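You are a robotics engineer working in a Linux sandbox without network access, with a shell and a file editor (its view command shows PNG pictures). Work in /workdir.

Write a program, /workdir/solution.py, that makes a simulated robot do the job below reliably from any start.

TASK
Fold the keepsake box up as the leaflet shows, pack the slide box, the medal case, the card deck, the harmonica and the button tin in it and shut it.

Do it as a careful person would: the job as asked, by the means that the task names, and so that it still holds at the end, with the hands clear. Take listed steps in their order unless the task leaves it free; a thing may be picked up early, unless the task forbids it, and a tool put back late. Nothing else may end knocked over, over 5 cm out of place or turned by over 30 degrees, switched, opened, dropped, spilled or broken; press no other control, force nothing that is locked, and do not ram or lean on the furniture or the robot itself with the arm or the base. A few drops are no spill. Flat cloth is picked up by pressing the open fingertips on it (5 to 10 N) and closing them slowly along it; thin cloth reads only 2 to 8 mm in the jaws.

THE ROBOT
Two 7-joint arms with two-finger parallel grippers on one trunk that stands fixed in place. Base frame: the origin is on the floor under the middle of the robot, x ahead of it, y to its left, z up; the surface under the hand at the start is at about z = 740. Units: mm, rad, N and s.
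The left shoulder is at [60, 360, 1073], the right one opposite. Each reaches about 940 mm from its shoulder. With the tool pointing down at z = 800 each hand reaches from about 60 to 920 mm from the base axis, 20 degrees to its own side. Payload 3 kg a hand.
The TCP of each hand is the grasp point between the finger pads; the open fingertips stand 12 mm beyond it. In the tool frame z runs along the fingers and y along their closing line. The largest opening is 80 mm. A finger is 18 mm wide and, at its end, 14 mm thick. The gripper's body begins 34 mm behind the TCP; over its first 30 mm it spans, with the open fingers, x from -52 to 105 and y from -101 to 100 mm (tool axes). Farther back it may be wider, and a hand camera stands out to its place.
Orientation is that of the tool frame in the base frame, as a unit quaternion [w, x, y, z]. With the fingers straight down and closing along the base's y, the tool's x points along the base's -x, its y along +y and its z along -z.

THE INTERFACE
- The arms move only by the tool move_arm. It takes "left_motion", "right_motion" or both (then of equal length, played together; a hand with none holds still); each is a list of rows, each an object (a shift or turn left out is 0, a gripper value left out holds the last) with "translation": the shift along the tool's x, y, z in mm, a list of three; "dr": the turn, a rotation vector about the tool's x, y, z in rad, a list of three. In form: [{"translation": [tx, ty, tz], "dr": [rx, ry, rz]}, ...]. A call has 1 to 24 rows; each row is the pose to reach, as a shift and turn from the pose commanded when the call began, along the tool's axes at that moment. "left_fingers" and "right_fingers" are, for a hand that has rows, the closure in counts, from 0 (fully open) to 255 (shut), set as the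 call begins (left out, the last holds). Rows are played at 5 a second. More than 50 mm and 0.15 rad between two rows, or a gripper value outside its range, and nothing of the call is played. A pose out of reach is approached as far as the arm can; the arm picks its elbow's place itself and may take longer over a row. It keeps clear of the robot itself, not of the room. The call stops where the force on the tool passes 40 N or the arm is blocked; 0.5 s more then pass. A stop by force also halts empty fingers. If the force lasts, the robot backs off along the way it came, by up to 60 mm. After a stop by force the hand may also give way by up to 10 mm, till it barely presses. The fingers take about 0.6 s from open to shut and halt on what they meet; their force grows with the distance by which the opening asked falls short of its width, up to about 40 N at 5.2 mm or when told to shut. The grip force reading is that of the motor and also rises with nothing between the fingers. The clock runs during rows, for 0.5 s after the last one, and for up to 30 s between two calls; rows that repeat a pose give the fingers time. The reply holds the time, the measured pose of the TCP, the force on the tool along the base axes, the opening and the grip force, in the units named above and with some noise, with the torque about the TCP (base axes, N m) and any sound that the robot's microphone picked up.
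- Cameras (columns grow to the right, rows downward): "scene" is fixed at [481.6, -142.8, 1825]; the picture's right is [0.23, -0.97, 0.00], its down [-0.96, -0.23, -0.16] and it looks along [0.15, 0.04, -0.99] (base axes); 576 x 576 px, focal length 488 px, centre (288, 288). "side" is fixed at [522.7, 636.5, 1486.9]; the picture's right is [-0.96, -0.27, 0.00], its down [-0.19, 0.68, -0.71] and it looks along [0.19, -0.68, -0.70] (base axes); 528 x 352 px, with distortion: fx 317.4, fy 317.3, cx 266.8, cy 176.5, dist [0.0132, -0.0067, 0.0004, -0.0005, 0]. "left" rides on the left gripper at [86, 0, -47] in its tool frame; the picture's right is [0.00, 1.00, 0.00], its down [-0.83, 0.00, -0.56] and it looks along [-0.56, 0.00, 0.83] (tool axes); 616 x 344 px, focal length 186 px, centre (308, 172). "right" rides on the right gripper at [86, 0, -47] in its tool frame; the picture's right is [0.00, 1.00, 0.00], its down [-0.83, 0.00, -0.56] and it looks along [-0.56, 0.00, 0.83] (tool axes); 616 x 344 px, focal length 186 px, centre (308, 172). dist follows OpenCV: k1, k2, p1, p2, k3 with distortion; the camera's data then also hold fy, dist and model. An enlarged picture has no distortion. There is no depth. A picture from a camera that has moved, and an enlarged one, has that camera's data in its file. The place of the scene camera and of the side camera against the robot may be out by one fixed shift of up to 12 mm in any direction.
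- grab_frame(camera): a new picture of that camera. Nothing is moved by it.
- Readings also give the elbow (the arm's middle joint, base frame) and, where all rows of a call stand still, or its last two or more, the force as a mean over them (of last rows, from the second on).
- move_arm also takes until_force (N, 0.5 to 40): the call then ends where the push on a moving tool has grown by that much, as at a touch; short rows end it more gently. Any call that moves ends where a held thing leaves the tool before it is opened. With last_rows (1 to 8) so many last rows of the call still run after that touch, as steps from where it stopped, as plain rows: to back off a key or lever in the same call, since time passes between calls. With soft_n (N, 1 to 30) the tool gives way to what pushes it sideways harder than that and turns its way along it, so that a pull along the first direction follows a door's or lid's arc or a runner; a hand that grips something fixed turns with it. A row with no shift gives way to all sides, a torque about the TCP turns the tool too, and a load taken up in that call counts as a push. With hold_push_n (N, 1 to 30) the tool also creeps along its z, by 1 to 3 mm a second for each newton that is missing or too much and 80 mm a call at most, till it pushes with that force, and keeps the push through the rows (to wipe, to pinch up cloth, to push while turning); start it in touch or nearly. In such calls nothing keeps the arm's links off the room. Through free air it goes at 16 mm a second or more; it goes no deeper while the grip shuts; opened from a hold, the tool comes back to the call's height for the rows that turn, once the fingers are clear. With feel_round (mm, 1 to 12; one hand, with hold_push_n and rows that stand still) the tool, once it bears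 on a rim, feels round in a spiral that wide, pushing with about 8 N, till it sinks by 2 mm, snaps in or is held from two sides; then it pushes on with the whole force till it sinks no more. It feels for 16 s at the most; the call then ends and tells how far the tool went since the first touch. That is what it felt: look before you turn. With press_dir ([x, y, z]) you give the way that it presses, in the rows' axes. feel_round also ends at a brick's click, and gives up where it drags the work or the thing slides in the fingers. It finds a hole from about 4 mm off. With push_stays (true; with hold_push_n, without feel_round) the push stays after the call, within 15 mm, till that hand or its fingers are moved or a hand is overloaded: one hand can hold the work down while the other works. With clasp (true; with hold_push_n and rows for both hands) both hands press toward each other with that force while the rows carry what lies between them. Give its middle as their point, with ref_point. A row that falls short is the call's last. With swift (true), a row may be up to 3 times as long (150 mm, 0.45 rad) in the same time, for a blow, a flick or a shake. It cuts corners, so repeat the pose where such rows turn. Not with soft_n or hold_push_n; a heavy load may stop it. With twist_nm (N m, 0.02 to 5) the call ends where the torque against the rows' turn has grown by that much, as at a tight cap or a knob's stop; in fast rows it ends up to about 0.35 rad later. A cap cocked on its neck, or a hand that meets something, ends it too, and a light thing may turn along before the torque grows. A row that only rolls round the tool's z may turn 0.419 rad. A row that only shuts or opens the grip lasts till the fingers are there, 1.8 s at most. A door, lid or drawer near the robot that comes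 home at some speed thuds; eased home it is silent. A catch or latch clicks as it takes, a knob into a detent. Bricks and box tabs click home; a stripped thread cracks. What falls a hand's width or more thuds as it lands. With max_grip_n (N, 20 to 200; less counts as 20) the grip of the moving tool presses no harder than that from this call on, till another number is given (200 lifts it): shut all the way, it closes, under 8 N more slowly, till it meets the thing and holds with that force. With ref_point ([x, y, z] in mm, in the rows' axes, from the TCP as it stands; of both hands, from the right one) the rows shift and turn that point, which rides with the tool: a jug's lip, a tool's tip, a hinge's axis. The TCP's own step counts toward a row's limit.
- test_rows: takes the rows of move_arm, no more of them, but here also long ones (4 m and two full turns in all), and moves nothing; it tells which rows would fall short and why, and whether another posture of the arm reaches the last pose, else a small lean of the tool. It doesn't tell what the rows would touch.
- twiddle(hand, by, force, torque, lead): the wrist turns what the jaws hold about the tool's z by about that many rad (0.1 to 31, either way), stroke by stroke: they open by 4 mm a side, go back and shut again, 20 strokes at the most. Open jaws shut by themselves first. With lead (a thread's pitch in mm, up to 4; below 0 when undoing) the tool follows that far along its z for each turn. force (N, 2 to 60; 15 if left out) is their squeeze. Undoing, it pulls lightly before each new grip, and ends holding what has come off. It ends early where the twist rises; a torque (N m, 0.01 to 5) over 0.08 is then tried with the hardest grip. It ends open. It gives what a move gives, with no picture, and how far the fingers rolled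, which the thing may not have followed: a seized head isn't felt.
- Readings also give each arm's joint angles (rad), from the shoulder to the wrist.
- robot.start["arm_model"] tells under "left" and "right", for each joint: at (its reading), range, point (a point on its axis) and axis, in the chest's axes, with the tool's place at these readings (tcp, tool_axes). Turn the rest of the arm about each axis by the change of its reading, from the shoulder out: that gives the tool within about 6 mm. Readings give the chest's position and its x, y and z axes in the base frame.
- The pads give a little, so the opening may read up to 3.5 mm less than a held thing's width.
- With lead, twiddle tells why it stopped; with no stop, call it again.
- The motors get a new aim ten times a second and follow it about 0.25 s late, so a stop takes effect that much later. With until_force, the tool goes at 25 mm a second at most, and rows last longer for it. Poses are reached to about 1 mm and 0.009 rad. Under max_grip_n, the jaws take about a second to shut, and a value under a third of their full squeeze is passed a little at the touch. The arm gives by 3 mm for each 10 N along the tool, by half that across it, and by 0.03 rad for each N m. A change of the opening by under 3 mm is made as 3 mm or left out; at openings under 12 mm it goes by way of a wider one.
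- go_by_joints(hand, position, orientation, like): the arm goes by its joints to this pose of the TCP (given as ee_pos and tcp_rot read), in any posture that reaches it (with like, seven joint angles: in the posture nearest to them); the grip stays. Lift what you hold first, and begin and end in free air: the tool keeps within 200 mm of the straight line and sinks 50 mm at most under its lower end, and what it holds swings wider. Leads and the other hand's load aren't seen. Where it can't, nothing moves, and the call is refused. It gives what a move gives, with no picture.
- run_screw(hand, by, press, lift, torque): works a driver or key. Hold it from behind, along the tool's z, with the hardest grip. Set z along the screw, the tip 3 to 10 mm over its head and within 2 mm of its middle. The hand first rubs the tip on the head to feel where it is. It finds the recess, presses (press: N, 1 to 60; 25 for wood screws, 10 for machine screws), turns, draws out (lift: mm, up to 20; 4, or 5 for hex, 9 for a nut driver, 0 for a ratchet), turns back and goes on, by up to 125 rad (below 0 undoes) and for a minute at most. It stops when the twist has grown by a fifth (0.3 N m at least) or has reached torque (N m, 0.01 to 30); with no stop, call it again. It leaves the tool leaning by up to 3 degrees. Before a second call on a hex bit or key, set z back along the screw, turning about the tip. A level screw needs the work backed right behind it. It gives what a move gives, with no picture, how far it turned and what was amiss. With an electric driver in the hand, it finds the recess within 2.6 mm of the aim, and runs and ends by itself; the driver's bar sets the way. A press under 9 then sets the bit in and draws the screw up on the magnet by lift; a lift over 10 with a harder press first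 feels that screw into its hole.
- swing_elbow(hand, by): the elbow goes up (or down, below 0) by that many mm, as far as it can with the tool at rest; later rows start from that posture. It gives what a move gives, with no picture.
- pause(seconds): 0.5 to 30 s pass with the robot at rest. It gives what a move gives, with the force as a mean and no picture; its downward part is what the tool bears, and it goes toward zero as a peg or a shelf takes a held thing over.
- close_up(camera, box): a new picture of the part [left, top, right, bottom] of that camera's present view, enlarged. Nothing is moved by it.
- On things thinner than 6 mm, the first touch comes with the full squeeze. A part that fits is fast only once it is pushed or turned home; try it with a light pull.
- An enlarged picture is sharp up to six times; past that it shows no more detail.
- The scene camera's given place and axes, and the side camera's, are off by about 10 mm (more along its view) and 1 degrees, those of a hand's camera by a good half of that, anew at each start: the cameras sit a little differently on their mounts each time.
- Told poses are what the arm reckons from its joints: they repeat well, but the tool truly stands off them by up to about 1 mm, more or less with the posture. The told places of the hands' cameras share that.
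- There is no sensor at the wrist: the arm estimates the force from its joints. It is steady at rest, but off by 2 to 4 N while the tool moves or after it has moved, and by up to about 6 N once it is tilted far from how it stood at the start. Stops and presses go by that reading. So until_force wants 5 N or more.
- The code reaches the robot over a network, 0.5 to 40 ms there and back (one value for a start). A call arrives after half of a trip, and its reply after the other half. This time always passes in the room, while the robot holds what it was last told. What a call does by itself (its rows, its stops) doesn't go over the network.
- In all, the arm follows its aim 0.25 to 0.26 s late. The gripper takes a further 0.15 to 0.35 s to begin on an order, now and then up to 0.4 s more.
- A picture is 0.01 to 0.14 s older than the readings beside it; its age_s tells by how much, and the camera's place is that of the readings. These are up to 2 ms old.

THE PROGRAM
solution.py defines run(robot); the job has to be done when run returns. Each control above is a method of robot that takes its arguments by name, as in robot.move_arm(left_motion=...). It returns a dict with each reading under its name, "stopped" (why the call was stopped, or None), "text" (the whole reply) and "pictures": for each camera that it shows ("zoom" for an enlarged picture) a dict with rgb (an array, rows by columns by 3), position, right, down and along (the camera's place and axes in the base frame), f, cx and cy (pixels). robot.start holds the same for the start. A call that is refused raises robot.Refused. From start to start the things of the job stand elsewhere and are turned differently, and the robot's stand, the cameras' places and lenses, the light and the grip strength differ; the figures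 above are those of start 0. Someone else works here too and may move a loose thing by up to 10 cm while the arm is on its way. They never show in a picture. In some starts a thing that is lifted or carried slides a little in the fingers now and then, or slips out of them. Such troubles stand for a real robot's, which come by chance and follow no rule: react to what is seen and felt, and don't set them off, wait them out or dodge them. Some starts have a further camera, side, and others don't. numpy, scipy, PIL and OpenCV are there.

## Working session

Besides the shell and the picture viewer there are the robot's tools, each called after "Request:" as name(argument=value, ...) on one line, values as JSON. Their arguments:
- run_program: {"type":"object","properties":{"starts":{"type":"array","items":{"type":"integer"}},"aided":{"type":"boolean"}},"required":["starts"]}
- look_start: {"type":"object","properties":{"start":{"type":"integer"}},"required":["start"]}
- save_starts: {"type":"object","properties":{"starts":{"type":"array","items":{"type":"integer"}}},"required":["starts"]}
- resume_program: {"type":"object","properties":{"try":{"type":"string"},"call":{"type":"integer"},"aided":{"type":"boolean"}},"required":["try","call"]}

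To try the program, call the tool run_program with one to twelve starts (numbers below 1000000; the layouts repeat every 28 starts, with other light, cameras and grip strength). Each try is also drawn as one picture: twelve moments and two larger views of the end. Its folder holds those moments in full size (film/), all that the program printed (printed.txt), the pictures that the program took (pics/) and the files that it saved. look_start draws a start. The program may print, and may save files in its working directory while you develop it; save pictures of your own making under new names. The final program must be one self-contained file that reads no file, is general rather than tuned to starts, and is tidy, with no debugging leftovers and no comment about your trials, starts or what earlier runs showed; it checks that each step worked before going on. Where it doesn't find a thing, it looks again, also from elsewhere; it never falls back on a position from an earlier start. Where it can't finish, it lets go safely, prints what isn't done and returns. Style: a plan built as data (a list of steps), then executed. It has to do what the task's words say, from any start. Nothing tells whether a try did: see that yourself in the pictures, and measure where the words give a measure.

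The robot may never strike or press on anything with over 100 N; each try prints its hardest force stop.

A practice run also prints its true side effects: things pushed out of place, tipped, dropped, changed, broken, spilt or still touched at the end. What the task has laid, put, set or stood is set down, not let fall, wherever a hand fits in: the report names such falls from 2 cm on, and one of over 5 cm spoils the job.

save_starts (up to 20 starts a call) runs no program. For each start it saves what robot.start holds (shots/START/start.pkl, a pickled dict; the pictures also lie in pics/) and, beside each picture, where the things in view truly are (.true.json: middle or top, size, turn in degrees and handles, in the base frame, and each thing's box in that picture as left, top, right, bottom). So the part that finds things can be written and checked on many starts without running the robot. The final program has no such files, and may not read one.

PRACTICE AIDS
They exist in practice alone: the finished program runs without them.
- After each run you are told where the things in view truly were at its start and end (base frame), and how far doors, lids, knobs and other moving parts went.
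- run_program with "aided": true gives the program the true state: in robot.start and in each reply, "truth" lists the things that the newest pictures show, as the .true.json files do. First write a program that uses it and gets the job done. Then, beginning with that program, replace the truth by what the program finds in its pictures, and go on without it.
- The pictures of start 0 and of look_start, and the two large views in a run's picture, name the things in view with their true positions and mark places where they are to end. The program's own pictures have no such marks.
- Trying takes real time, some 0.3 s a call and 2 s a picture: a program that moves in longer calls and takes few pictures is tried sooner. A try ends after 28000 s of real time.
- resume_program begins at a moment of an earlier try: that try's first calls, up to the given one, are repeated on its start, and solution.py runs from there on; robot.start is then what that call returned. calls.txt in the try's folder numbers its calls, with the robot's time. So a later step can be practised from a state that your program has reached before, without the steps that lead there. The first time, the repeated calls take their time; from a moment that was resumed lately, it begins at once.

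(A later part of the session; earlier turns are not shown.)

```bash
cd /workdir; cat src/a_base.py src/b_model.py
```

```text
"""Fold the keepsake box, pack the five keepsakes in it and shut it.

Lengths are in mm, angles in degrees, forces in N. All is worked out for a blank whose lid
lies to the robot's left; for one that lies the other way round, the room is mirrored.

The blank's own frame has its origin on the table under the middle of the base, x across the
blank (away from the robot) and y along it, from the front wall to the lid.
"""
from collections import namedtuple
from contextlib import suppress

import cv2
import numpy as np
from scipy.spatial.transform import Rotation

TABLE = 740.0
HANDS = ('left', 'right')
OTHER = {'left': 'right', 'right': 'left'}
SIDE = {'left': 1, 'right': -1}
SHOULDER = {hand: np.array([60.0, 360.0 * SIDE[hand], 1073.0]) for hand in HANDS}
REACH = 775.0                       # from the shoulder, in plan, with the fingers on the table
DOWN = np.diag([-1.0, 1.0, -1.0])   # fingers down, closing along y, camera toward the robot
UP = np.array([0.0, 0.0, 1.0])
TIP = 11.7                          # the fingertips' end, beyond the TCP
FINGER = 13.5                       # a fingertip's thickness
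HALF_FINGER = 8.75                  # half its width


class Stopped(Exception):
    """A move ended short of its goal."""


class GiveUp(Exception):
    """A step could not be done."""


def turn(axis, angle):
    """The rotation by angle about a unit axis."""
    x, y, z = axis
    cross = np.array([[0, -z, y], [z, 0, -x], [-y, x, 0]], float)
    angle = np.radians(angle)
    return np.eye(3) + np.sin(angle) * cross + (1 - np.cos(angle)) * cross @ cross


def rx(angle):
    return turn((1, 0, 0), angle)


def ry(angle):
    return turn((0, 1, 0), angle)


def rz(angle):
    return turn((0, 0, 1), angle)


def unit(angle):
    return np.array([np.cos(np.radians(angle)), np.sin(np.radians(angle))])


def heading(vector):
    return float(np.degrees(np.arctan2(vector[1], vector[0])))


def wrap(angle, period=360.0):
    return (angle + period / 2) % period - period / 2


def reach(hand, point):
    return float(np.linalg.norm((np.asarray(point)[:2] - SHOULDER[hand][:2])))


def tip_pose(point, rotation, x=0.0, y=0.0):
    """The pose that brings the point (x, y) of the plane of the fingertips to point."""
    return np.asarray(point, float) - rotation @ [x, y, TIP], rotation


def raised(pose, height):
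    return pose[0] + UP * height, pose[1]


# ---------------------------------------------------------------------------------- the arms

class Arms:
    """Moves the hands to poses (position, rotation) given in the base frame."""

    def __init__(self, robot):
        self.robot = robot
        self.reply = robot.start
        self.flip = np.eye(3)
        self.name = {hand: hand for hand in HANDS}
        self.aim = {hand: self.pose(hand) for hand in HANDS}
        self.clicks = 0

    def mirror(self):
        """From now on, see the room mirrored left to right."""
        self.flip = np.diag([1.0, -1.0, 1.0])
        self.name = OTHER
        old = self.aim
        self.aim = {OTHER[hand]: (self.flip @ p, self.flip @ r @ self.flip) for hand, (p, r) in old.items()}

    def read(self, hand, what):
        return self.reply[f'{self.name[hand]}_{what}']

    def pose(self, hand):
        w, x, y, z = self.read(hand, 'tcp_rot')
        rotation = Rotation.from_quat([x, y, z, w]).as_matrix()
        return self.flip @ self.read(hand, 'ee_pos'), self.flip @ rotation @ self.flip

    def force(self, hand):
        return self.flip @ self.read(hand, 'contact_force')

    def gap(self, hand):
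        return self.read(hand, 'finger_gap')

    def call(self, control, **options):
        self.reply = getattr(self.robot, control)(**options)
        self.clicks += str(self.reply.get('heard', '')).count('click')

    def pause(self, seconds):
        self.call('pause', seconds=seconds)
        if self.reply['stopped']:
            self.aim = {hand: self.pose(hand) for hand in HANDS}
            raise Stopped(self.reply['stopped'])

    def picture(self, hand):
        """A picture from the hand at rest in free air."""
        self.pause(0.5)
        self.aim[hand] = self.pose(hand)
        return self.robot.grab_frame(camera=self.name[hand])['pictures'][self.name[hand]]

    def play(self, hand, poses, gap=None, **options):
        """One call of move_arm, with a row for each pose."""
        name = self.name[hand]
        if gap is not None:
            options[f'{name}_fingers'] = int(round(255 * (1 - np.clip(gap, 0, 80) / 80)))
        for _ in range(10):
            origin, axes = self.aim[hand]
            rows = [{'translation': (self.flip @ axes.T @ (p - origin)).tolist(),
                     'dr': Rotation.from_matrix(self.flip @ axes.T @ r @ self.flip).as_rotvec().tolist()}
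                    for p, r in poses]
            self.call('move_arm', **{f'{name}_motion': rows}, **options)
            why = self.reply['stopped']
            if not why and any(key.startswith(name) and 'out of reach' in key for key in self.reply):
                why = 'out of reach'
            if not why:
                self.aim[hand] = poses[-1]
                return
            here = self.aim[hand] = self.pose(hand)
            if 'held thing left' not in why:
                break
            nearest = np.argmin([np.linalg.norm(p - here[0]) + 100 * np.linalg.norm(r - here[1]) for p, r in poses])
            poses = poses[nearest:]
        raise Stopped(why)

    def move(self, hand, poses, gap=None, step=40.0, swing=7.5, **options):
        """Go through the poses in straight lines, in rows of at most step mm and swing degrees."""
        rows = []
        p0, r0 = self.aim[hand]
        for p, r in poses:
            spin = Rotation.from_matrix(r0.T @ r).as_rotvec()
            span = max(np.linalg.norm(p - p0) / step, np.degrees(np.linalg.norm(spin)) / swing)
            count = max(1, int(np.ceil(span - 1e-6)))
            for part in np.arange(1, count + 1) / count:
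                rows.append((p0 + (p - p0) * part, r0 @ Rotation.from_rotvec(spin * part).as_matrix()))
            p0, r0 = p, r
        for first in range(0, len(rows), 24):
            self.play(hand, rows[first:first + 24], gap, **options)

    def shift(self, hand, offset, gap=None, **options):
        p, r = self.aim[hand]
        self.move(hand, [(p + offset, r)], gap, **options)

    def grip(self, hand, gap, rows=4, **options):
        """Open or shut the fingers. A jolt as they meet something is no reason to stop."""
        pose = self.aim[hand]
        try:
            self.play(hand, [pose] * rows, gap, **options)
        except Stopped:
            self.play(hand, [pose] * rows, gap, **options)

    def touch(self, hand, pose, force=7):
        """Go slowly to pose; True if the hand met something on the way."""
        try:
            self.move(hand, [pose], step=5, until_force=force)
        except Stopped:
            return True
        return False

    def inward(self, hand):
        way = (SHOULDER[hand] - self.aim[hand][0]) * [1, 1, 0]
        return way / np.linalg.norm(way)

    def trim(self, hand, wanted, limit):
        """The shift that brings the force on the tool toward wanted, given how the arm yields."""
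        shift = (self.force(hand) - wanted) * [0.13, 0.13, 0.3]
        shift -= 0.22 * shift[2] * self.inward(hand)
        return shift * min(1.0, limit / (np.linalg.norm(shift) + 1e-9))

    def bear(self, hand, wanted, limit=3.5, steps=12):
        """Sink in small steps till the force on the tool is as wanted."""
        for _ in range(steps):
            if self.force(hand)[2] > wanted[2] - 2:
                return
            self.shift(hand, self.trim(hand, wanted, limit), step=1.2)

    def rise(self, hand, height, gap=None):
        """Go straight up out of a contact."""
        self.shift(hand, UP * height, gap)
        self.aim[hand] = self.pose(hand)

    def lift(self, hand, height, gap=None):
        """Rise till the TCP is at least height above the table."""
        rise = TABLE + height - self.aim[hand][0][2]
        if rise > 1:
            self.shift(hand, UP * rise, gap)

    def travel(self, hand, pose, gap=None, height=105.0):
        """Go to pose over the top of everything, turning the wrist by way of its middle."""
        p0, r0 = self.aim[hand]
        p1, r1 = pose
        way = []
        if p0[2] < TABLE + height - 1:
            self.lift(hand, height)
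            p0 = self.aim[hand][0]
        above = np.append(p1[:2], max(p1[2], TABLE + height))
        start, end = heading(-r0[:, 0]), heading(-r1[:, 0])
        if abs(end - start) > 130:
            way.append(((p0 + above) / 2, rz((start + end) / 2) @ DOWN))
        way.append((above, r1))
        if above[2] > p1[2]:
            way.append(pose)
        self.move(hand, way, gap)

    def park(self, hand):
        """Wait to the side, where the other arm has room. Going by the joints also sets the elbow straight."""
        name, spot = self.name[hand], np.array([350.0, 410.0 * SIDE[hand], TABLE + 230])
        if np.linalg.norm(self.aim[hand][0] - spot) < 8:
            return
        self.lift(hand, 130)
        swing = -0.17 * SIDE[name]
        try:
            self.call('go_by_joints', hand=name, position=(self.flip @ spot).tolist(), orientation=[0, 0, 1, 0],
                      like=[swing, -0.68, 0, 2.98, 0, 0.85, swing])
        except self.robot.Refused:
            self.travel(hand, (spot, DOWN))
        self.aim[hand] = self.pose(hand)
        if self.reply['stopped']:
            raise Stopped(self.reply['stopped'])

    def tuck_elbow(self, hand):
        """Raise an elbow that has swung far out, where it could meet a wall."""
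        if abs(self.read(hand, 'elbow')[1]) > 430:
            with suppress(self.robot.Refused):
                self.call('swing_elbow', hand=self.name[hand], by=100)
                self.aim[hand] = self.pose(hand)

    def take_turn(self, hand):
        """Get the other arm out of the way, and straighten this one if its elbow has wandered."""
        self.park(OTHER[hand])
        self.straighten(hand)

    def straighten(self, hand):
        if abs(self.read(hand, 'joint angles')[2]) > 0.7:
            self.park(hand)


# --------------------------------------------------------------------------------- the blank

Panel = namedtuple('Panel', 'parent hinge out length pieces')     # the pieces are convex outlines


def both_halves(half):
    return half + [(-x, y) for x, y in reversed(half)]


def cut_blank():
    """The panels of the flat blank, each after the one that it hangs on."""
    def strip(parent, start, end, half_widths, *more):
        outline = both_halves(list(zip(half_widths, (start, end))))
        return Panel(parent, (0, start), (0, np.sign(end)), abs(end - start), [outline, *more])

    tabs = [[(s * 38, -212), (s * 73, -212), (s * 73, -217), (s * 38, -217)] for s in (-1, 1)]
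    panels = {
        'base': Panel(None, None, None, None, [both_halves([(101.6, -106.5), (101.6, 106.5)])]),
        'front wall': strip('base', -106.5, -157.6, (101.6, 101.6)),
        'wall top': strip('front wall', -157.6, -164.1, (98.8, 98.8)),
        'inner wall': strip('wall top', -164.1, -214.0, (99.0, 96.2), *tabs),
        'back wall': strip('base', 106.5, 157.6, (101.6, 101.6)),
        'lid': strip('back wall', 157.6, 360.5, (97.0, 97.0)),
        'flap': strip('lid', 360.5, 404.6, (93.0, 80.5)),
    }
    for name, s in (('near', -1), ('far', 1)):
        side = [(101.6, -103.2), (153.0, -103.2), (153.0, 103.2), (101.6, 103.2)]
        panels[f'{name} side'] = Panel('base', (s * 101.6, 0), (s, 0), 51.4, [[(s * x, y) for x, y in side]])
        for end, e in (('front', -1), ('back', 1)):
            ear = [(104.8, 103.2), (150.8, 103.2), (150.8, 144.0), (140.5, 163.0), (104.8, 163.0)]
            panels[f'{name} {end} ear'] = Panel(f'{name} side', (s * 127, e * 103.2), (0, e), 59.8,
                                                [[(s * x, e * y) for x, y in ear]])
        wing = [(97.0, 163.0), (114.0, 171.5), (129.0, 190.0), (140.2, 212.0), (140.2, 338.5), (97.0, 355.5)]
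        panels[f'{name} wing'] = Panel('lid', (s * 97, 240), (s, 0), 43.2, [[(s * x, y) for x, y in wing]])
    return panels


PANELS = cut_blank()
HINGES = [name for name, panel in PANELS.items() if panel.parent]
INDEX = {name: 3 + i for i, name in enumerate(HINGES)}     # a state is x, y, yaw and the hinges' angles
HALF_CARD = 1.5


def rim(outline, spacing=9.0):
    """Points round a panel's outline, the outline's direction at each, and which are corners."""
    corners = np.array([(x, y, 0.0) for x, y in outline])
    points, ways, is_corner = [], [], []
    for a, b in zip(corners, np.roll(corners, -1, axis=0)):
        length = np.linalg.norm(b - a)
        count = max(2, int(round(length / spacing)))
        points += [a + (b - a) * i / count for i in range(count)]
        ways += [(b - a) / length] * count
        is_corner += [True] + [False] * (count - 1)
    return np.array(points), np.array(ways), np.array(is_corner)


RIMS = [(i, rim(outline)) for i, panel in enumerate(PANELS.values()) for outline in panel.pieces]
RIM_POINT, RIM_WAY, RIM_CORNER = (np.concatenate(part) for part in zip(*(parts for _, parts in RIMS)))
RIM_PANEL = np.concatenate([np.full(len(parts[0]), i) for i, parts in RIMS])
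RIM_PARTS = np.split(np.arange(len(RIM_POINT)), np.cumsum([len(parts[0]) for _, parts in RIMS])[:-1])


def unfold(state):
    """Where each panel lies: its rotation and its offset, as two arrays."""
    placed = {'base': (rz(state[2]), np.array([state[0], state[1], TABLE + HALF_CARD]))}
    for name in HINGES:
        panel = PANELS[name]
        rotation, offset = placed[panel.parent]
        angle = state[INDEX[name]]
        if angle:
            fold = turn((panel.out[1], -panel.out[0], 0), angle)
            hinge = np.array([*panel.hinge, 0.0])
            rotation, offset = rotation @ fold, offset + rotation @ (hinge - fold @ hinge)
        placed[name] = rotation, offset
    return tuple(np.array(part) for part in zip(*placed.values()))


def place(frames, points, panels):
    rotations, offsets = frames
    return np.einsum('nij,nj->ni', rotations[panels], points) + offsets[panels]


def faces(state):
    """The rim points of the card's lower and upper faces."""
    frames = unfold(state)
    middle = place(frames, RIM_POINT, RIM_PANEL)
    normal = HALF_CARD * frames[0][RIM_PANEL, :, 2]
    return np.stack([middle - normal, middle + normal])


def distance_to_blank(points, pose):
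    """The least distance, in plan, from the points to a flat blank at pose."""
    local = (points - pose[:2]) @ rz(pose[2])[:2, :2]
    return min(np.linalg.norm(np.maximum(abs(local - middle) - half, 0), axis=1).min()
               for middle, half in (((0, 0), (153, 160)), ((0, 257), (140, 93)), ((0, 93.5), (97, 309.5))))


class Blank:
    """What is known of the blank: where it lies and how far each crease is bent."""

    def __init__(self):
        self.state = np.zeros(3 + len(HINGES))

    def __getitem__(self, hinge):
        return float(self.state[INDEX[hinge]])

    def __setitem__(self, hinge, angle):
        self.state[INDEX[hinge]] = angle

    @property
    def yaw(self):
        return float(self.state[2])

    @property
    def axes(self):
        return rz(self.yaw)

    @property
    def height(self):
        return float(faces(self.state)[..., 2].max()) - TABLE

    def point(self, x, y, z=0.0):
        return np.array([self.state[0], self.state[1], TABLE]) + self.axes @ [x, y, z]

    def local(self, points):
        return (points - self.point(0, 0)) @ self.axes
```

```bash
cd /workdir; cat src/c_vision.py src/d_things.py src/e_pinch.py
```

```text
# ---------------------------------------------------------------------------------- the eyes

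NEAR = 20.0                          # what lies nearer to a camera's plane than this is not drawn
CARD_WARMTH, CARD_GREEN = 0.54, 0.07    # the colour of card


class Camera:
    """A hand's camera: how it sits off its told place, and its colour cast."""

    def __init__(self):
        self.mount = np.zeros(6)
        self.cast = np.zeros(2)


class View:
    """A picture of a hand's camera, with its colours as warmth (red over blue) and green."""

    def __init__(self, picture, camera, flip, tool, gap, load=()):
        self.camera = camera
        self.origin = flip @ picture['position']
        self.axes = np.array([picture['right'], picture['down'], picture['along']]) @ flip
        self.f = picture['f']
        self.centre = np.array([picture['cx'], picture['cy']]) - 0.5
        smooth = cv2.GaussianBlur(np.asarray(picture['rgb'], np.float32), (0, 0), 0.7)
        red, green, blue = np.moveaxis(np.log(smooth + 4), 2, 0)
        self.hues = red - blue, green - (red + blue) / 2
        self.glare = smooth[..., 0] > 215
        self.shape = red.shape
        self.free = ~self.hidden(tool, gap, load)
        self.classify()

    def classify(self):
        self.warmth, self.green = (hue - np.float32(cast) for hue, cast in zip(self.hues, self.camera.cast))
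        self.card = (self.warmth > 0.3) & (self.green > -0.02) & (self.green < 0.22) & self.free
        self.table = (self.warmth < -0.04) & (self.green > -0.015) & (self.green < 0.14) & self.free & ~self.glare
        evidence = np.where(self.card, 1, np.where(self.table, -1, -0.4 * self.free)).astype(np.float32)
        self.evidence = cv2.resize(evidence, None, fx=0.5, fy=0.5, interpolation=cv2.INTER_AREA)

    def balance(self, state):
        """Take the camera's colour cast from the card of the blank."""
        on_blank = (self.draw(faces(state)) > 0) & self.card
        if on_blank.sum() > 500:
            self.camera.cast = np.array([np.median(hue[on_blank]) for hue in self.hues]) - [CARD_WARMTH, CARD_GREEN]
            self.classify()

    def hidden(self, tool, gap, load):
        """The part of the picture that the hand's own fingers, and its load, may hide."""
        parts = [[(x, side * (gap / 2 + y), z) for x in (-14, 14) for y, z in ((-4, 16), (18, 16), (-4, -40), (34, -40))]
                 for side in (-1, 1)]
        mask = np.zeros(self.shape, np.uint8)
        for corners in parts + [load]:
            self.fill(mask, self.project(tool[0] + np.reshape(corners, (-1, 3)) @ tool[1].T)[0])
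        return mask > 0

    def lens(self, mount=None):
        mount = self.camera.mount if mount is None else mount
        axes = Rotation.from_rotvec(mount[3:], degrees=True).as_matrix() @ self.axes
        return self.origin + mount[:3] @ self.axes, axes

    def project(self, points, mount=None):
        """The pixels of points, and whether each lies before the camera."""
        origin, axes = self.lens(mount)
        local = (points - origin) @ axes.T
        return self.centre + self.f * local[..., :2] / np.maximum(local[..., 2:], NEAR), local[..., 2] > NEAR

    def ground(self, pixels, height=0.0):
        """The points at that height over the table which show at pixels."""
        origin, axes = self.lens()
        rays = np.insert((pixels - self.centre) / self.f, 2, 1.0, axis=-1) @ axes
        return origin + rays * (TABLE + height - origin[2]) / np.minimum(rays[..., 2:], -0.05)

    @staticmethod
    def fill(mask, pixels):
        if len(pixels) > 2:
            cv2.fillConvexPoly(mask, cv2.convexHull(np.int32(np.clip(pixels, -1900, 1900) * 16)), 1, shift=4)

    @staticmethod
    def sample(image, pixels):
        pixels = np.float32(pixels).reshape(len(pixels), -1, 2)
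        return cv2.remap(np.float32(image), pixels[..., 0], pixels[..., 1], cv2.INTER_LINEAR)

    def draw(self, points, scale=1.0):
        """The blank's silhouette, from the rim points of its two faces."""
        pixels, seen = self.project(points)
        pixels = (pixels + 0.5) * scale - 0.5
        mask = np.zeros(np.int32(np.multiply(self.shape, scale)), np.uint8)
        for part in RIM_PARTS:
            self.fill(mask, pixels[:, part][seen[:, part]])
        return mask

    def overlap(self, points):
        """How well the silhouette covers what looks like card, and nothing else."""
        return float((self.evidence * self.draw(points, 0.5)).sum())

    def outline(self, state, search):
        """Rim points on the silhouette, each with the edge that the picture shows near it."""
        points = faces(state)
        mask = self.draw(points)
        pixels, seen = self.project(points)
        middle = pixels.mean(axis=0)
        frames = unfold(state)
        way = self.project(place(frames, RIM_POINT + RIM_WAY, RIM_PANEL))[0] - self.project(points.mean(axis=0))[0]
        normal = way[:, ::-1] * [1, -1] / (np.linalg.norm(way, axis=1, keepdims=True) + 1e-9)
        spread = abs(((pixels[1] - middle) * normal).sum(axis=1, keepdims=True))
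        covered = [self.sample(mask, middle + s * (spread + 2.5) * normal)[:, 0] > 0.05 for s in (1, -1)]
        normal[covered[0]] *= -1
        upper = ((pixels[1] - pixels[0]) * normal).sum(axis=1) > 0
        edge = np.where(upper[:, None], pixels[1], pixels[0])
        inside = ((edge > search + 3) & (edge < np.array(self.shape[::-1]) - search - 4)).all(axis=1)
        keep = np.flatnonzero(seen.all(axis=0) & inside & (covered[0] != covered[1]) & ~RIM_CORNER)
        offsets = np.arange(-search - 2, search + 2.1, 0.5)
        line = edge[keep, None] + offsets[:, None] * normal[keep, None]
        if len(keep):
            free = self.sample(self.free, line).min(axis=1) > 0.5
            keep, line = keep[free], line[free]
        if not len(keep):
            return None
        warmth, card = self.sample(self.warmth, line), self.sample(self.card, line)
        level = warmth - (CARD_WARMTH + np.clip(warmth[:, 4:].min(axis=1, keepdims=True), -0.35, 0.15)) / 2
        crossing = (level[:, 3:-4] > 0) & (level[:, 4:-3] <= 0) & (card[:, :-7] > 0.5) & (card[:, 7:] < 0.5)
        best = np.where(crossing, abs(offsets[3:-4] + 0.25), 99).argmin(axis=1) + 3
        row = np.arange(len(keep))
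        a, b = level[row, best], level[row, best + 1]
        offset = offsets[best] + 0.5 * a / np.maximum(a - b, 1e-6)
        found = crossing.any(axis=1)
        local = RIM_POINT[keep] + np.where(upper[keep], HALF_CARD, -HALF_CARD)[:, None] * UP
        return Edges(self, local, RIM_PANEL[keep], normal[keep],
                     (edge[keep] * normal[keep]).sum(axis=1) + np.where(found, offset, 0), found)


class Edges(namedtuple('Edges', 'view points panels normals levels found')):
    def misfit(self, frames, mount=None):
        """By how many pixels the edges seen lie outside the model's."""
        pixels, _ = self.view.project(place(frames, self.points, self.panels), mount)
        return self.levels - (pixels * self.normals).sum(axis=1)


def ascend(score, start, steps, halvings):
    """A nearby maximum of score, by trying each of the steps both ways, then smaller ones."""
    best, top = np.array(start, float), score(start)
    for scale in 0.5 ** np.arange(halvings + 1):
        for _ in range(12):
            before = top
            for step in steps:
                for sign in (scale, -scale):
                    value = score(best + sign * step)
                    if value > top:
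                        best, top = best + sign * step, value
                        break
            if top == before:
                break
    return best, top


def coarse_pose(views, state, step, halvings):
    """Shift and turn the blank till its silhouette covers the card."""
    local = (faces(state) - [state[0], state[1], 0]) @ rz(state[2])

    def score(pose):
        points = local @ rz(pose[2]).T + [pose[0], pose[1], 0]
        return sum(view.overlap(points) for view in views)

    along = unit(state[2])
    steps = [np.array([step, 0, 0]), np.array([0, step, 0]), np.array([0, 0, step / 4]),
             np.array([*(along * step), step / 4])]
    pose, top = ascend(score, state[:3], steps, halvings)
    return np.concatenate([pose, state[3:]]), top


def coarse_angles(views, state, hinge, low, high):
    """The state with the hinge at each angle where the silhouette covers the card well, the best first."""
    trials = np.tile(state, (int((high - low) / 4) + 1, 1))
    trials[:, INDEX[hinge]] = low + 4 * np.arange(len(trials))
    scores = np.array([sum(view.overlap(points) for view in views) for points in map(faces, trials)])
    scores -= 0.05 * abs(trials - state).sum(axis=1)
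    padded = np.pad(scores, 1, constant_values=-np.inf)
    peaks = np.flatnonzero((scores >= padded[:-2]) & (scores > padded[2:]))
    return trials[peaks[np.argsort(-scores[peaks])]]


def fine_fit(views, state, doubt, camera=None):
    """Fit the state, which is known to within doubt, to the edges; given a camera, its mount too.

    Returns the state and the share of the silhouette that fits.
    """
    size = len(state)
    values = np.concatenate([state, camera.mount if camera else np.zeros(6)])
    prior = np.concatenate([state, np.zeros(6)])
    doubt = np.concatenate([doubt, [6, 6, 6, 1, 1, 1] if camera else np.zeros(6)])
    free = np.flatnonzero(doubt)
    share = 0.0

    def misfit(edges, values):
        frames = unfold(values[:size])
        return np.concatenate([e.misfit(frames, values[size:] if camera else None) for e in edges])

    for search in (7, 5, 3, 3):
        edges = [e for e in (view.outline(values[:size], search) for view in views) if e]
        if not edges:
            return values[:size], 0.0
        found = np.concatenate([e.found for e in edges])
        error = misfit(edges, values)
        slopes = np.stack([error - misfit(edges, values + 0.1 * np.eye(len(values))[i]) for i in free], axis=1) / 0.1
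        change = np.zeros(len(free))
        for scale in (search / 2, search / 4, search / 4):
            weights = found / (1 + ((error - slopes @ change) / scale) ** 2) ** 2
            change = np.linalg.solve((slopes.T * weights) @ slopes + np.diag(doubt[free] ** -2.0),
                                     (slopes.T * weights) @ error + (prior - values)[free] / doubt[free] ** 2)
        values[free] += change
        if camera:
            camera.mount = values[size:].copy()
        share = float((found & (abs(error - slopes @ change) < 1.2)).sum() / max(len(found), 30))
    return values[:size], share


def pose_doubt(shift=30.0, spin=10.0):
    return np.concatenate([[shift, shift, spin], np.zeros(len(HINGES))])


def search_blank(views, state):
    """Look for the blank all over the views, however it is turned."""
    pixels = [np.argwhere(view.card[::4, ::4])[:, ::-1] * 4.0 for view in views]
    points = np.concatenate([view.ground(p) for view, p in zip(views, pixels)])
    points = points[(abs(points[:, 0] - 650) < 300) & (abs(points[:, 1]) < 600)]
    if len(points) < 50:
        return state, 0.0
    trials = []
    for yaw in range(0, 360, 30):
        trial = state.copy()
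        trial[:3] = *(np.median(points, axis=0) - rz(yaw) @ [0, 90, 0])[:2], yaw
        trials.append(coarse_pose(views, trial, 40.0, 1))
    best = sorted(trials, key=lambda trial: -trial[1])[:4]
    state = max((coarse_pose(views, trial[0], 10.0, 1) for trial in best), key=lambda trial: trial[1])[0]
    state[2] = wrap(state[2])
    return fine_fit(views, state, pose_doubt())


# ----------------------------------------------------------------------------- the keepsakes

class Thing(namedtuple('Thing', 'length width height spot')):
    """A keepsake's size, and its spot in the box: x, y and yaw."""

    @property
    def is_round(self):
        return self.length == self.width

    @property
    def radius(self):
        return self.width / 2 if self.is_round else float(np.hypot(self.length, self.width)) / 2

    @property
    def stances(self):
        """The shapes that it can have on a table: a narrow one may come to stand on its edge."""
        return [self] + [self._replace(width=self.height, height=self.width)] * (self.width < 2 * self.height)

    def body(self, pose, floor=0.0, margin=0.0):
        """Its corners when it lies at pose (x, y, yaw), floor above the table."""
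        half = np.array([self.length, self.width]) / 2 + margin
        if self.is_round:
            ring = [unit(angle) * half for angle in range(0, 360, 20)]
        else:
            ring = [half * signs for signs in ((1, 1), (-1, 1), (-1, -1), (1, -1))]
        corners = np.array([(x, y, z) for z in (0, self.height) for x, y in ring])
        return corners @ rz(pose[2]).T + [pose[0], pose[1], TABLE + floor]

    def footprint(self, pose):
        """Points all over the part of the table that it covers."""
        grid = np.array([(x, y) for x in np.linspace(-0.5, 0.5, 7) for y in np.linspace(-0.5, 0.5, 5)])
        if self.is_round:
            grid /= np.maximum(1, 2 * np.linalg.norm(grid, axis=1, keepdims=True))
        return grid * [self.length, self.width] @ rz(pose[2])[:2, :2].T + pose[:2]


THINGS = {
    'medal case': Thing(70, 44, 20, (43, 42, 90)),
    'harmonica': Thing(100, 27, 19, (-35, 69, 0)),
    'slide box': Thing(75, 54, 21, (38, -39, 90)),
    'card deck': Thing(88, 56, 18, (-39, -35, 0)),
    'button tin': Thing(50, 50, 20, (-41, 24, 90)),
}
COLOURS = {
    'medal case': lambda warmth, green: (warmth < -0.1) & (green + 0.12 * warmth < -0.06),
    'slide box': lambda warmth, green: (warmth > 0.55) & (green > 0.23),
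    'card deck': lambda warmth, green: (warmth > 0.45) & (green < -0.17),
    'button tin': lambda warmth, green: (warmth < 0.45) & (green > np.where(abs(warmth - 0.1) < 0.15, 0.14, 0.19)),
}


def colour_of(view, name, state, edge):
    """The pixels that have the keepsake's colour, and those that plainly show something else.

    The harmonica's colour is whatever no other thing has.
    """
    on_blank = cv2.dilate(view.draw(faces(state)), np.ones((9, 9))) > 0
    off_table = view.ground(np.stack(np.indices(view.shape)[::-1], axis=-1))[..., 0] < edge + 3
    wood = view.green < 0.2 * view.warmth - 0.1
    plain = view.table | np.where(on_blank, view.card & ~wood, off_table)
    colours = {other: test(view.warmth, view.green) & view.free for other, test in COLOURS.items()}
    for other in colours.keys() - {name}:
        patches = cv2.morphologyEx(np.uint8(colours[other]), cv2.MORPH_OPEN, np.ones((4, 4)))
        plain |= cv2.dilate(cv2.morphologyEx(patches, cv2.MORPH_CLOSE, np.ones((11, 11))), np.ones((5, 5))) > 0
    return colours.get(name, ~plain & view.free), plain


def fit_thing(view, thing, colour, plain, start, floor):
    """The pose near start at which the keepsake's silhouette covers its colour, and how well."""
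    around = view.project(THINGS['button tin'].body((*start, 0), floor, thing.radius + 10))[0]
    low, high = np.int32(np.clip([around.min(axis=0), around.max(axis=0)], 0, None))
    window = np.s_[low[1]:high[1], low[0]:high[0]]
    colour, plain, free = colour[window], plain[window], view.free[window]
    if not colour.size:
        return None, 0.0
    gain, loss = np.where(colour, 1, 0.3 * (free & ~plain)), plain & ~colour

    def mask(pose, margin=0.0, top_only=False):
        corners = view.project(thing.body(pose, floor, margin))[0] - low
        drawn = np.zeros(colour.shape, np.uint8)
        view.fill(drawn, corners[len(corners) // 2 * top_only:])
        return drawn > 0

    def score(pose):
        whole, top = mask(pose), mask(pose, top_only=True)
        return float(gain[whole].sum() - 0.3 * loss[whole].sum() - 0.7 * loss[top].sum())

    steps, yaws = np.diag([6.0, 6.0, 12.0]), [0, 45, 90, 135]
    if thing.is_round:
        steps, yaws = steps[:2], yaws[:1]
    trials = [ascend(score, np.array([*start, yaw]), steps, 1) for yaw in yaws]
    pose, top = ascend(score, max(trials, key=lambda trial: trial[1])[0], steps / 2, 3)
    ring = mask(pose, 20) & ~mask(pose, 7) & free
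    area = cv2.contourArea(cv2.convexHull(np.float32(view.project(thing.body(pose, floor))[0])))
    if area < 60 or not ring.any():
        return None, 0.0
    return pose, top / area - float(colour[ring].mean()) - float((~plain[ring]).mean()) / (2 if floor else 1)


def find_thing(view, name, state, edge, allowed, floor=0.0):
    """The keepsake's pose in the view, among the places that allowed accepts, and how well it fits."""
    thing = THINGS[name]
    colour, plain = colour_of(view, name, state, edge)
    blobs = cv2.morphologyEx(np.uint8(colour), cv2.MORPH_OPEN, np.ones((2, 2) if name in COLOURS else (4, 4)))
    blobs = cv2.morphologyEx(blobs, cv2.MORPH_CLOSE, np.ones((7, 7) if name in COLOURS else (3, 3)))
    colour = colour | (blobs > 0)
    starts = []
    for contour in cv2.findContours(blobs, cv2.RETR_LIST, cv2.CHAIN_APPROX_NONE)[0]:
        ground = view.ground(cv2.convexHull(contour)[:, 0].astype(float), floor + thing.height / 2)[:, :2]
        size = cv2.contourArea(np.float32(ground)) / (thing.length * thing.width)
        middle = (ground.min(axis=0) + ground.max(axis=0)) / 2
        if 0.2 < size < 5 and allowed(middle):
            starts.append((abs(np.log(size / 1.5)), middle))
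    starts.sort(key=lambda start: start[0])
    fits = [fit_thing(view, stance, colour, plain, middle, floor) for _, middle in starts[:5] for stance in thing.stances]
    return max(fits, key=lambda fit: fit[1], default=(None, 0.0))


# ------------------------------------------------------------ raising a panel with one hand

SET = 0.587     # a crease springs back to this share of the angle that it was held at


class Crease:
    """Where a panel's crease lies, and the poses of a hand that closes across it."""

    def __init__(self, blank, name, hand):
        panel = PANELS[name]
        self.length, self.angle = panel.length, blank[name]
        if name == 'wall top':
            self.length += PANELS['inner wall'].length
            self.angle += blank['inner wall']
        self.origin = blank.point(*panel.hinge)
        self.out = blank.axes @ [*panel.out, 0]
        self.level = blank.axes @ rz(-90 * SIDE[hand] if panel.out[0] else 0) @ DOWN
        self.outer = np.sign(self.level[:, 1] @ self.out)

    def point(self, out, height):
        return self.origin + self.out * out + UP * height

    def tilted(self, tilt):
        """The hand's rotation with the outer finger raised by tilt."""
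        return turn(np.cross(self.out, UP), tilt) @ self.level

    def pose(self, heel, gap, tilt):
        """The pose with the inner fingertip's far corner at heel."""
        return tip_pose(heel, self.tilted(tilt), y=-self.outer * (gap / 2 + FINGER))

    def above(self, out, height):
        return tip_pose(self.point(out, height), self.level)

    def pinch_for(self, angle, inside, most_tilt):
        """The gap and tilt at which the outer finger holds the panel at angle."""
        along, normal = unit(angle), unit(angle - 90)
        hinge = np.array([inside, -HALF_CARD]) + HALF_CARD * normal
        contact = hinge + (self.length - 6) * along
        width = np.sqrt(max(contact @ contact - 17.5 ** 2, 0))
        tilt = heading(contact) - heading((width, 17.5))
        if tilt > most_tilt or angle > 90:
            tilt = most_tilt
            pad = 17.5 if angle < 90 + tilt else 0.0
            width = (hinge @ normal - pad * unit(tilt + 90) @ normal) / (unit(tilt) @ normal)
        return float(np.clip(width - FINGER, 0, 80)), tilt + 1


class Pinch:
    """A hand astride a crease: the inner fingertip holds the blank down, the outer one lifts the panel."""

    def __init__(self, arms, hand, crease, gain):
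        self.arms, self.hand, self.crease, self.gain = arms, hand, crease, gain
        self.heel = self.zero = self.tilt = self.width = self.asked = None

    @property
    def gap(self):
        return self.arms.gap(self.hand)

    @property
    def force(self):
        return self.arms.force(self.hand) - self.zero

    @property
    def squeeze(self):
        """The force between the outer pad and the panel's edge."""
        load = np.array([self.force @ self.crease.out, self.force[2]]) @ unit(self.tilt)
        short = self.gap - self.asked
        servo = self.arms.read(self.hand, 'finger_force') if short > 0.5 else self.gain * short
        return servo + load / 2

    def trim(self, press, pull, limit=2.5):
        return self.arms.trim(self.hand, self.zero + press * UP + pull * self.crease.out, limit)

    def put(self, tilt, width, ask=None, shift=0.0, rows=2, hold=0):
        """Tilt about the heel while the gap becomes width; ask is the gap to order."""
        poses = [self.crease.pose(self.heel + shift * part, self.width + (width - self.width) * part,
                                  self.tilt + (tilt - self.tilt) * part) for part in np.arange(1, rows + 1) / rows]
        self.tilt, self.width, self.heel = tilt, width, self.heel + shift
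        self.asked = self.asked if ask is None else ask
        self.arms.play(self.hand, poses + poses[-1:] * hold, ask)

    def land(self, inside, gap, tilt):
        self.heel, self.tilt, self.width, self.asked = self.crease.point(-inside, 8), tilt, gap, gap
        low = self.crease.pose(self.heel, gap, tilt)
        self.arms.move(self.hand, [raised(low, 45), raised(low, 12), low], gap)
        self.zero = self.arms.force(self.hand)
        self.put(tilt, gap, shift=-5.5 * UP)
        for _ in range(5):
            if self.force[2] > 3.5:
                break
            self.put(tilt, gap, shift=-1.5 * UP)

    def close(self, squeeze, shift):
        more = (squeeze - self.squeeze) / self.gain + self.gap - self.asked
        self.put(self.tilt, self.gap - 0.4, self.gap - max(3.1, more), shift, hold=1)

    def leave(self):
        self.arms.aim[self.hand] = self.arms.pose(self.hand)
        self.arms.shift(self.hand, 10 * UP)
        self.arms.rise(self.hand, 55, gap=80)

    def climb(self, press=27, pull=2):
        """Squeeze the edge of a low panel with the outer pad and tilt the hand, so that friction lifts it."""
        length, angle = self.crease.length, self.crease.angle
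        edge = length * unit(angle)[0] + HALF_CARD * unit(angle)[1]
        inside = min(88.5 - edge, 50)
        span = inside + edge - FINGER
        self.land(inside, min(80, span + 5), -1.6)
        self.put(self.tilt, span, span - 2.5, hold=2)
        for _ in range(4):
            if self.force[2] > press - 4:
                break
            self.put(self.tilt, self.gap, shift=self.trim(press, pull, 4))
        self.close(10, self.trim(press, pull))
        self.put(2, self.gap, shift=self.trim(press, pull), rows=3)
        inside = self.gap + FINGER - edge
        on_pad = np.clip(length * unit(angle)[1] - 3, -1, 16)

        def span_at(tilt):
            height = on_pad + HALF_CARD + inside * unit(tilt)[1]
            return inside * unit(tilt)[0] + np.sqrt(max(length ** 2 - height ** 2, 0))

        def lost(least):
            return self.squeeze < least and on_pad < 9

        for tilt in (5, 8, 11, 14, 17, 20, 22.5, 25, 27.5, 30):
            slack = span_at(self.tilt) - span_at(tilt)
            wanted = np.interp(tilt, [6, 14, 24], [16, 14, 11] if on_pad < 7 else [13, 12, 10]) + 0.85 * self.gain * slack
            for _ in range(3):
                if self.squeeze > wanted - 1:
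                    break
                self.close(wanted, self.trim(press, pull))
                if not lost(3.5):
                    break
            if lost(2.5) or self.gap < 36:
                break
            self.put(tilt, self.gap - slack, shift=self.trim(press, pull), rows=3)
            if lost(2.5):
                break
        if not lost(2.5):
            self.arms.pause(4)
        for _ in range(3):
            wider = min(80, self.gap + 8)
            self.put(self.tilt, wider - 1.5, wider, self.trim(press - 8, 0), rows=3)

    def sweep(self, goal, press=16):
        """Hook the outer finger under a raised panel and close the hand till the panel is at goal."""
        length, angle = self.crease.length, self.crease.angle - 4
        inside, most_tilt = length + 10, 22
        if length * unit(angle)[0] > 32 or goal < 126:
            inside, most_tilt, goal = min(50, 86 - length * unit(angle)[0]), 30, min(goal, 124)
        gap, tilt = self.crease.pinch_for(angle, inside, most_tilt)
        self.land(inside, min(80, gap + 10), max(tilt - 4, -1))
        self.put(self.tilt, self.width, shift=self.trim(press, 0, 4))
        for bent in np.linspace(angle + 6, goal, int((goal - angle) / 12) + 2):
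            gap, tilt = self.crease.pinch_for(bent, inside, most_tilt)
            self.put(tilt, gap, gap + (press * unit(tilt)[1] / 2 - 4) / self.gain, self.trim(press, 1), rows=3)
        self.arms.pause(4)
        for share in (0.85, 0.7, 0.55):
            gap, _ = self.crease.pinch_for(goal * share, inside, most_tilt)
            self.put(self.tilt, gap + 3, gap + 5, self.trim(press - 5, 0), rows=3)
        return goal
```

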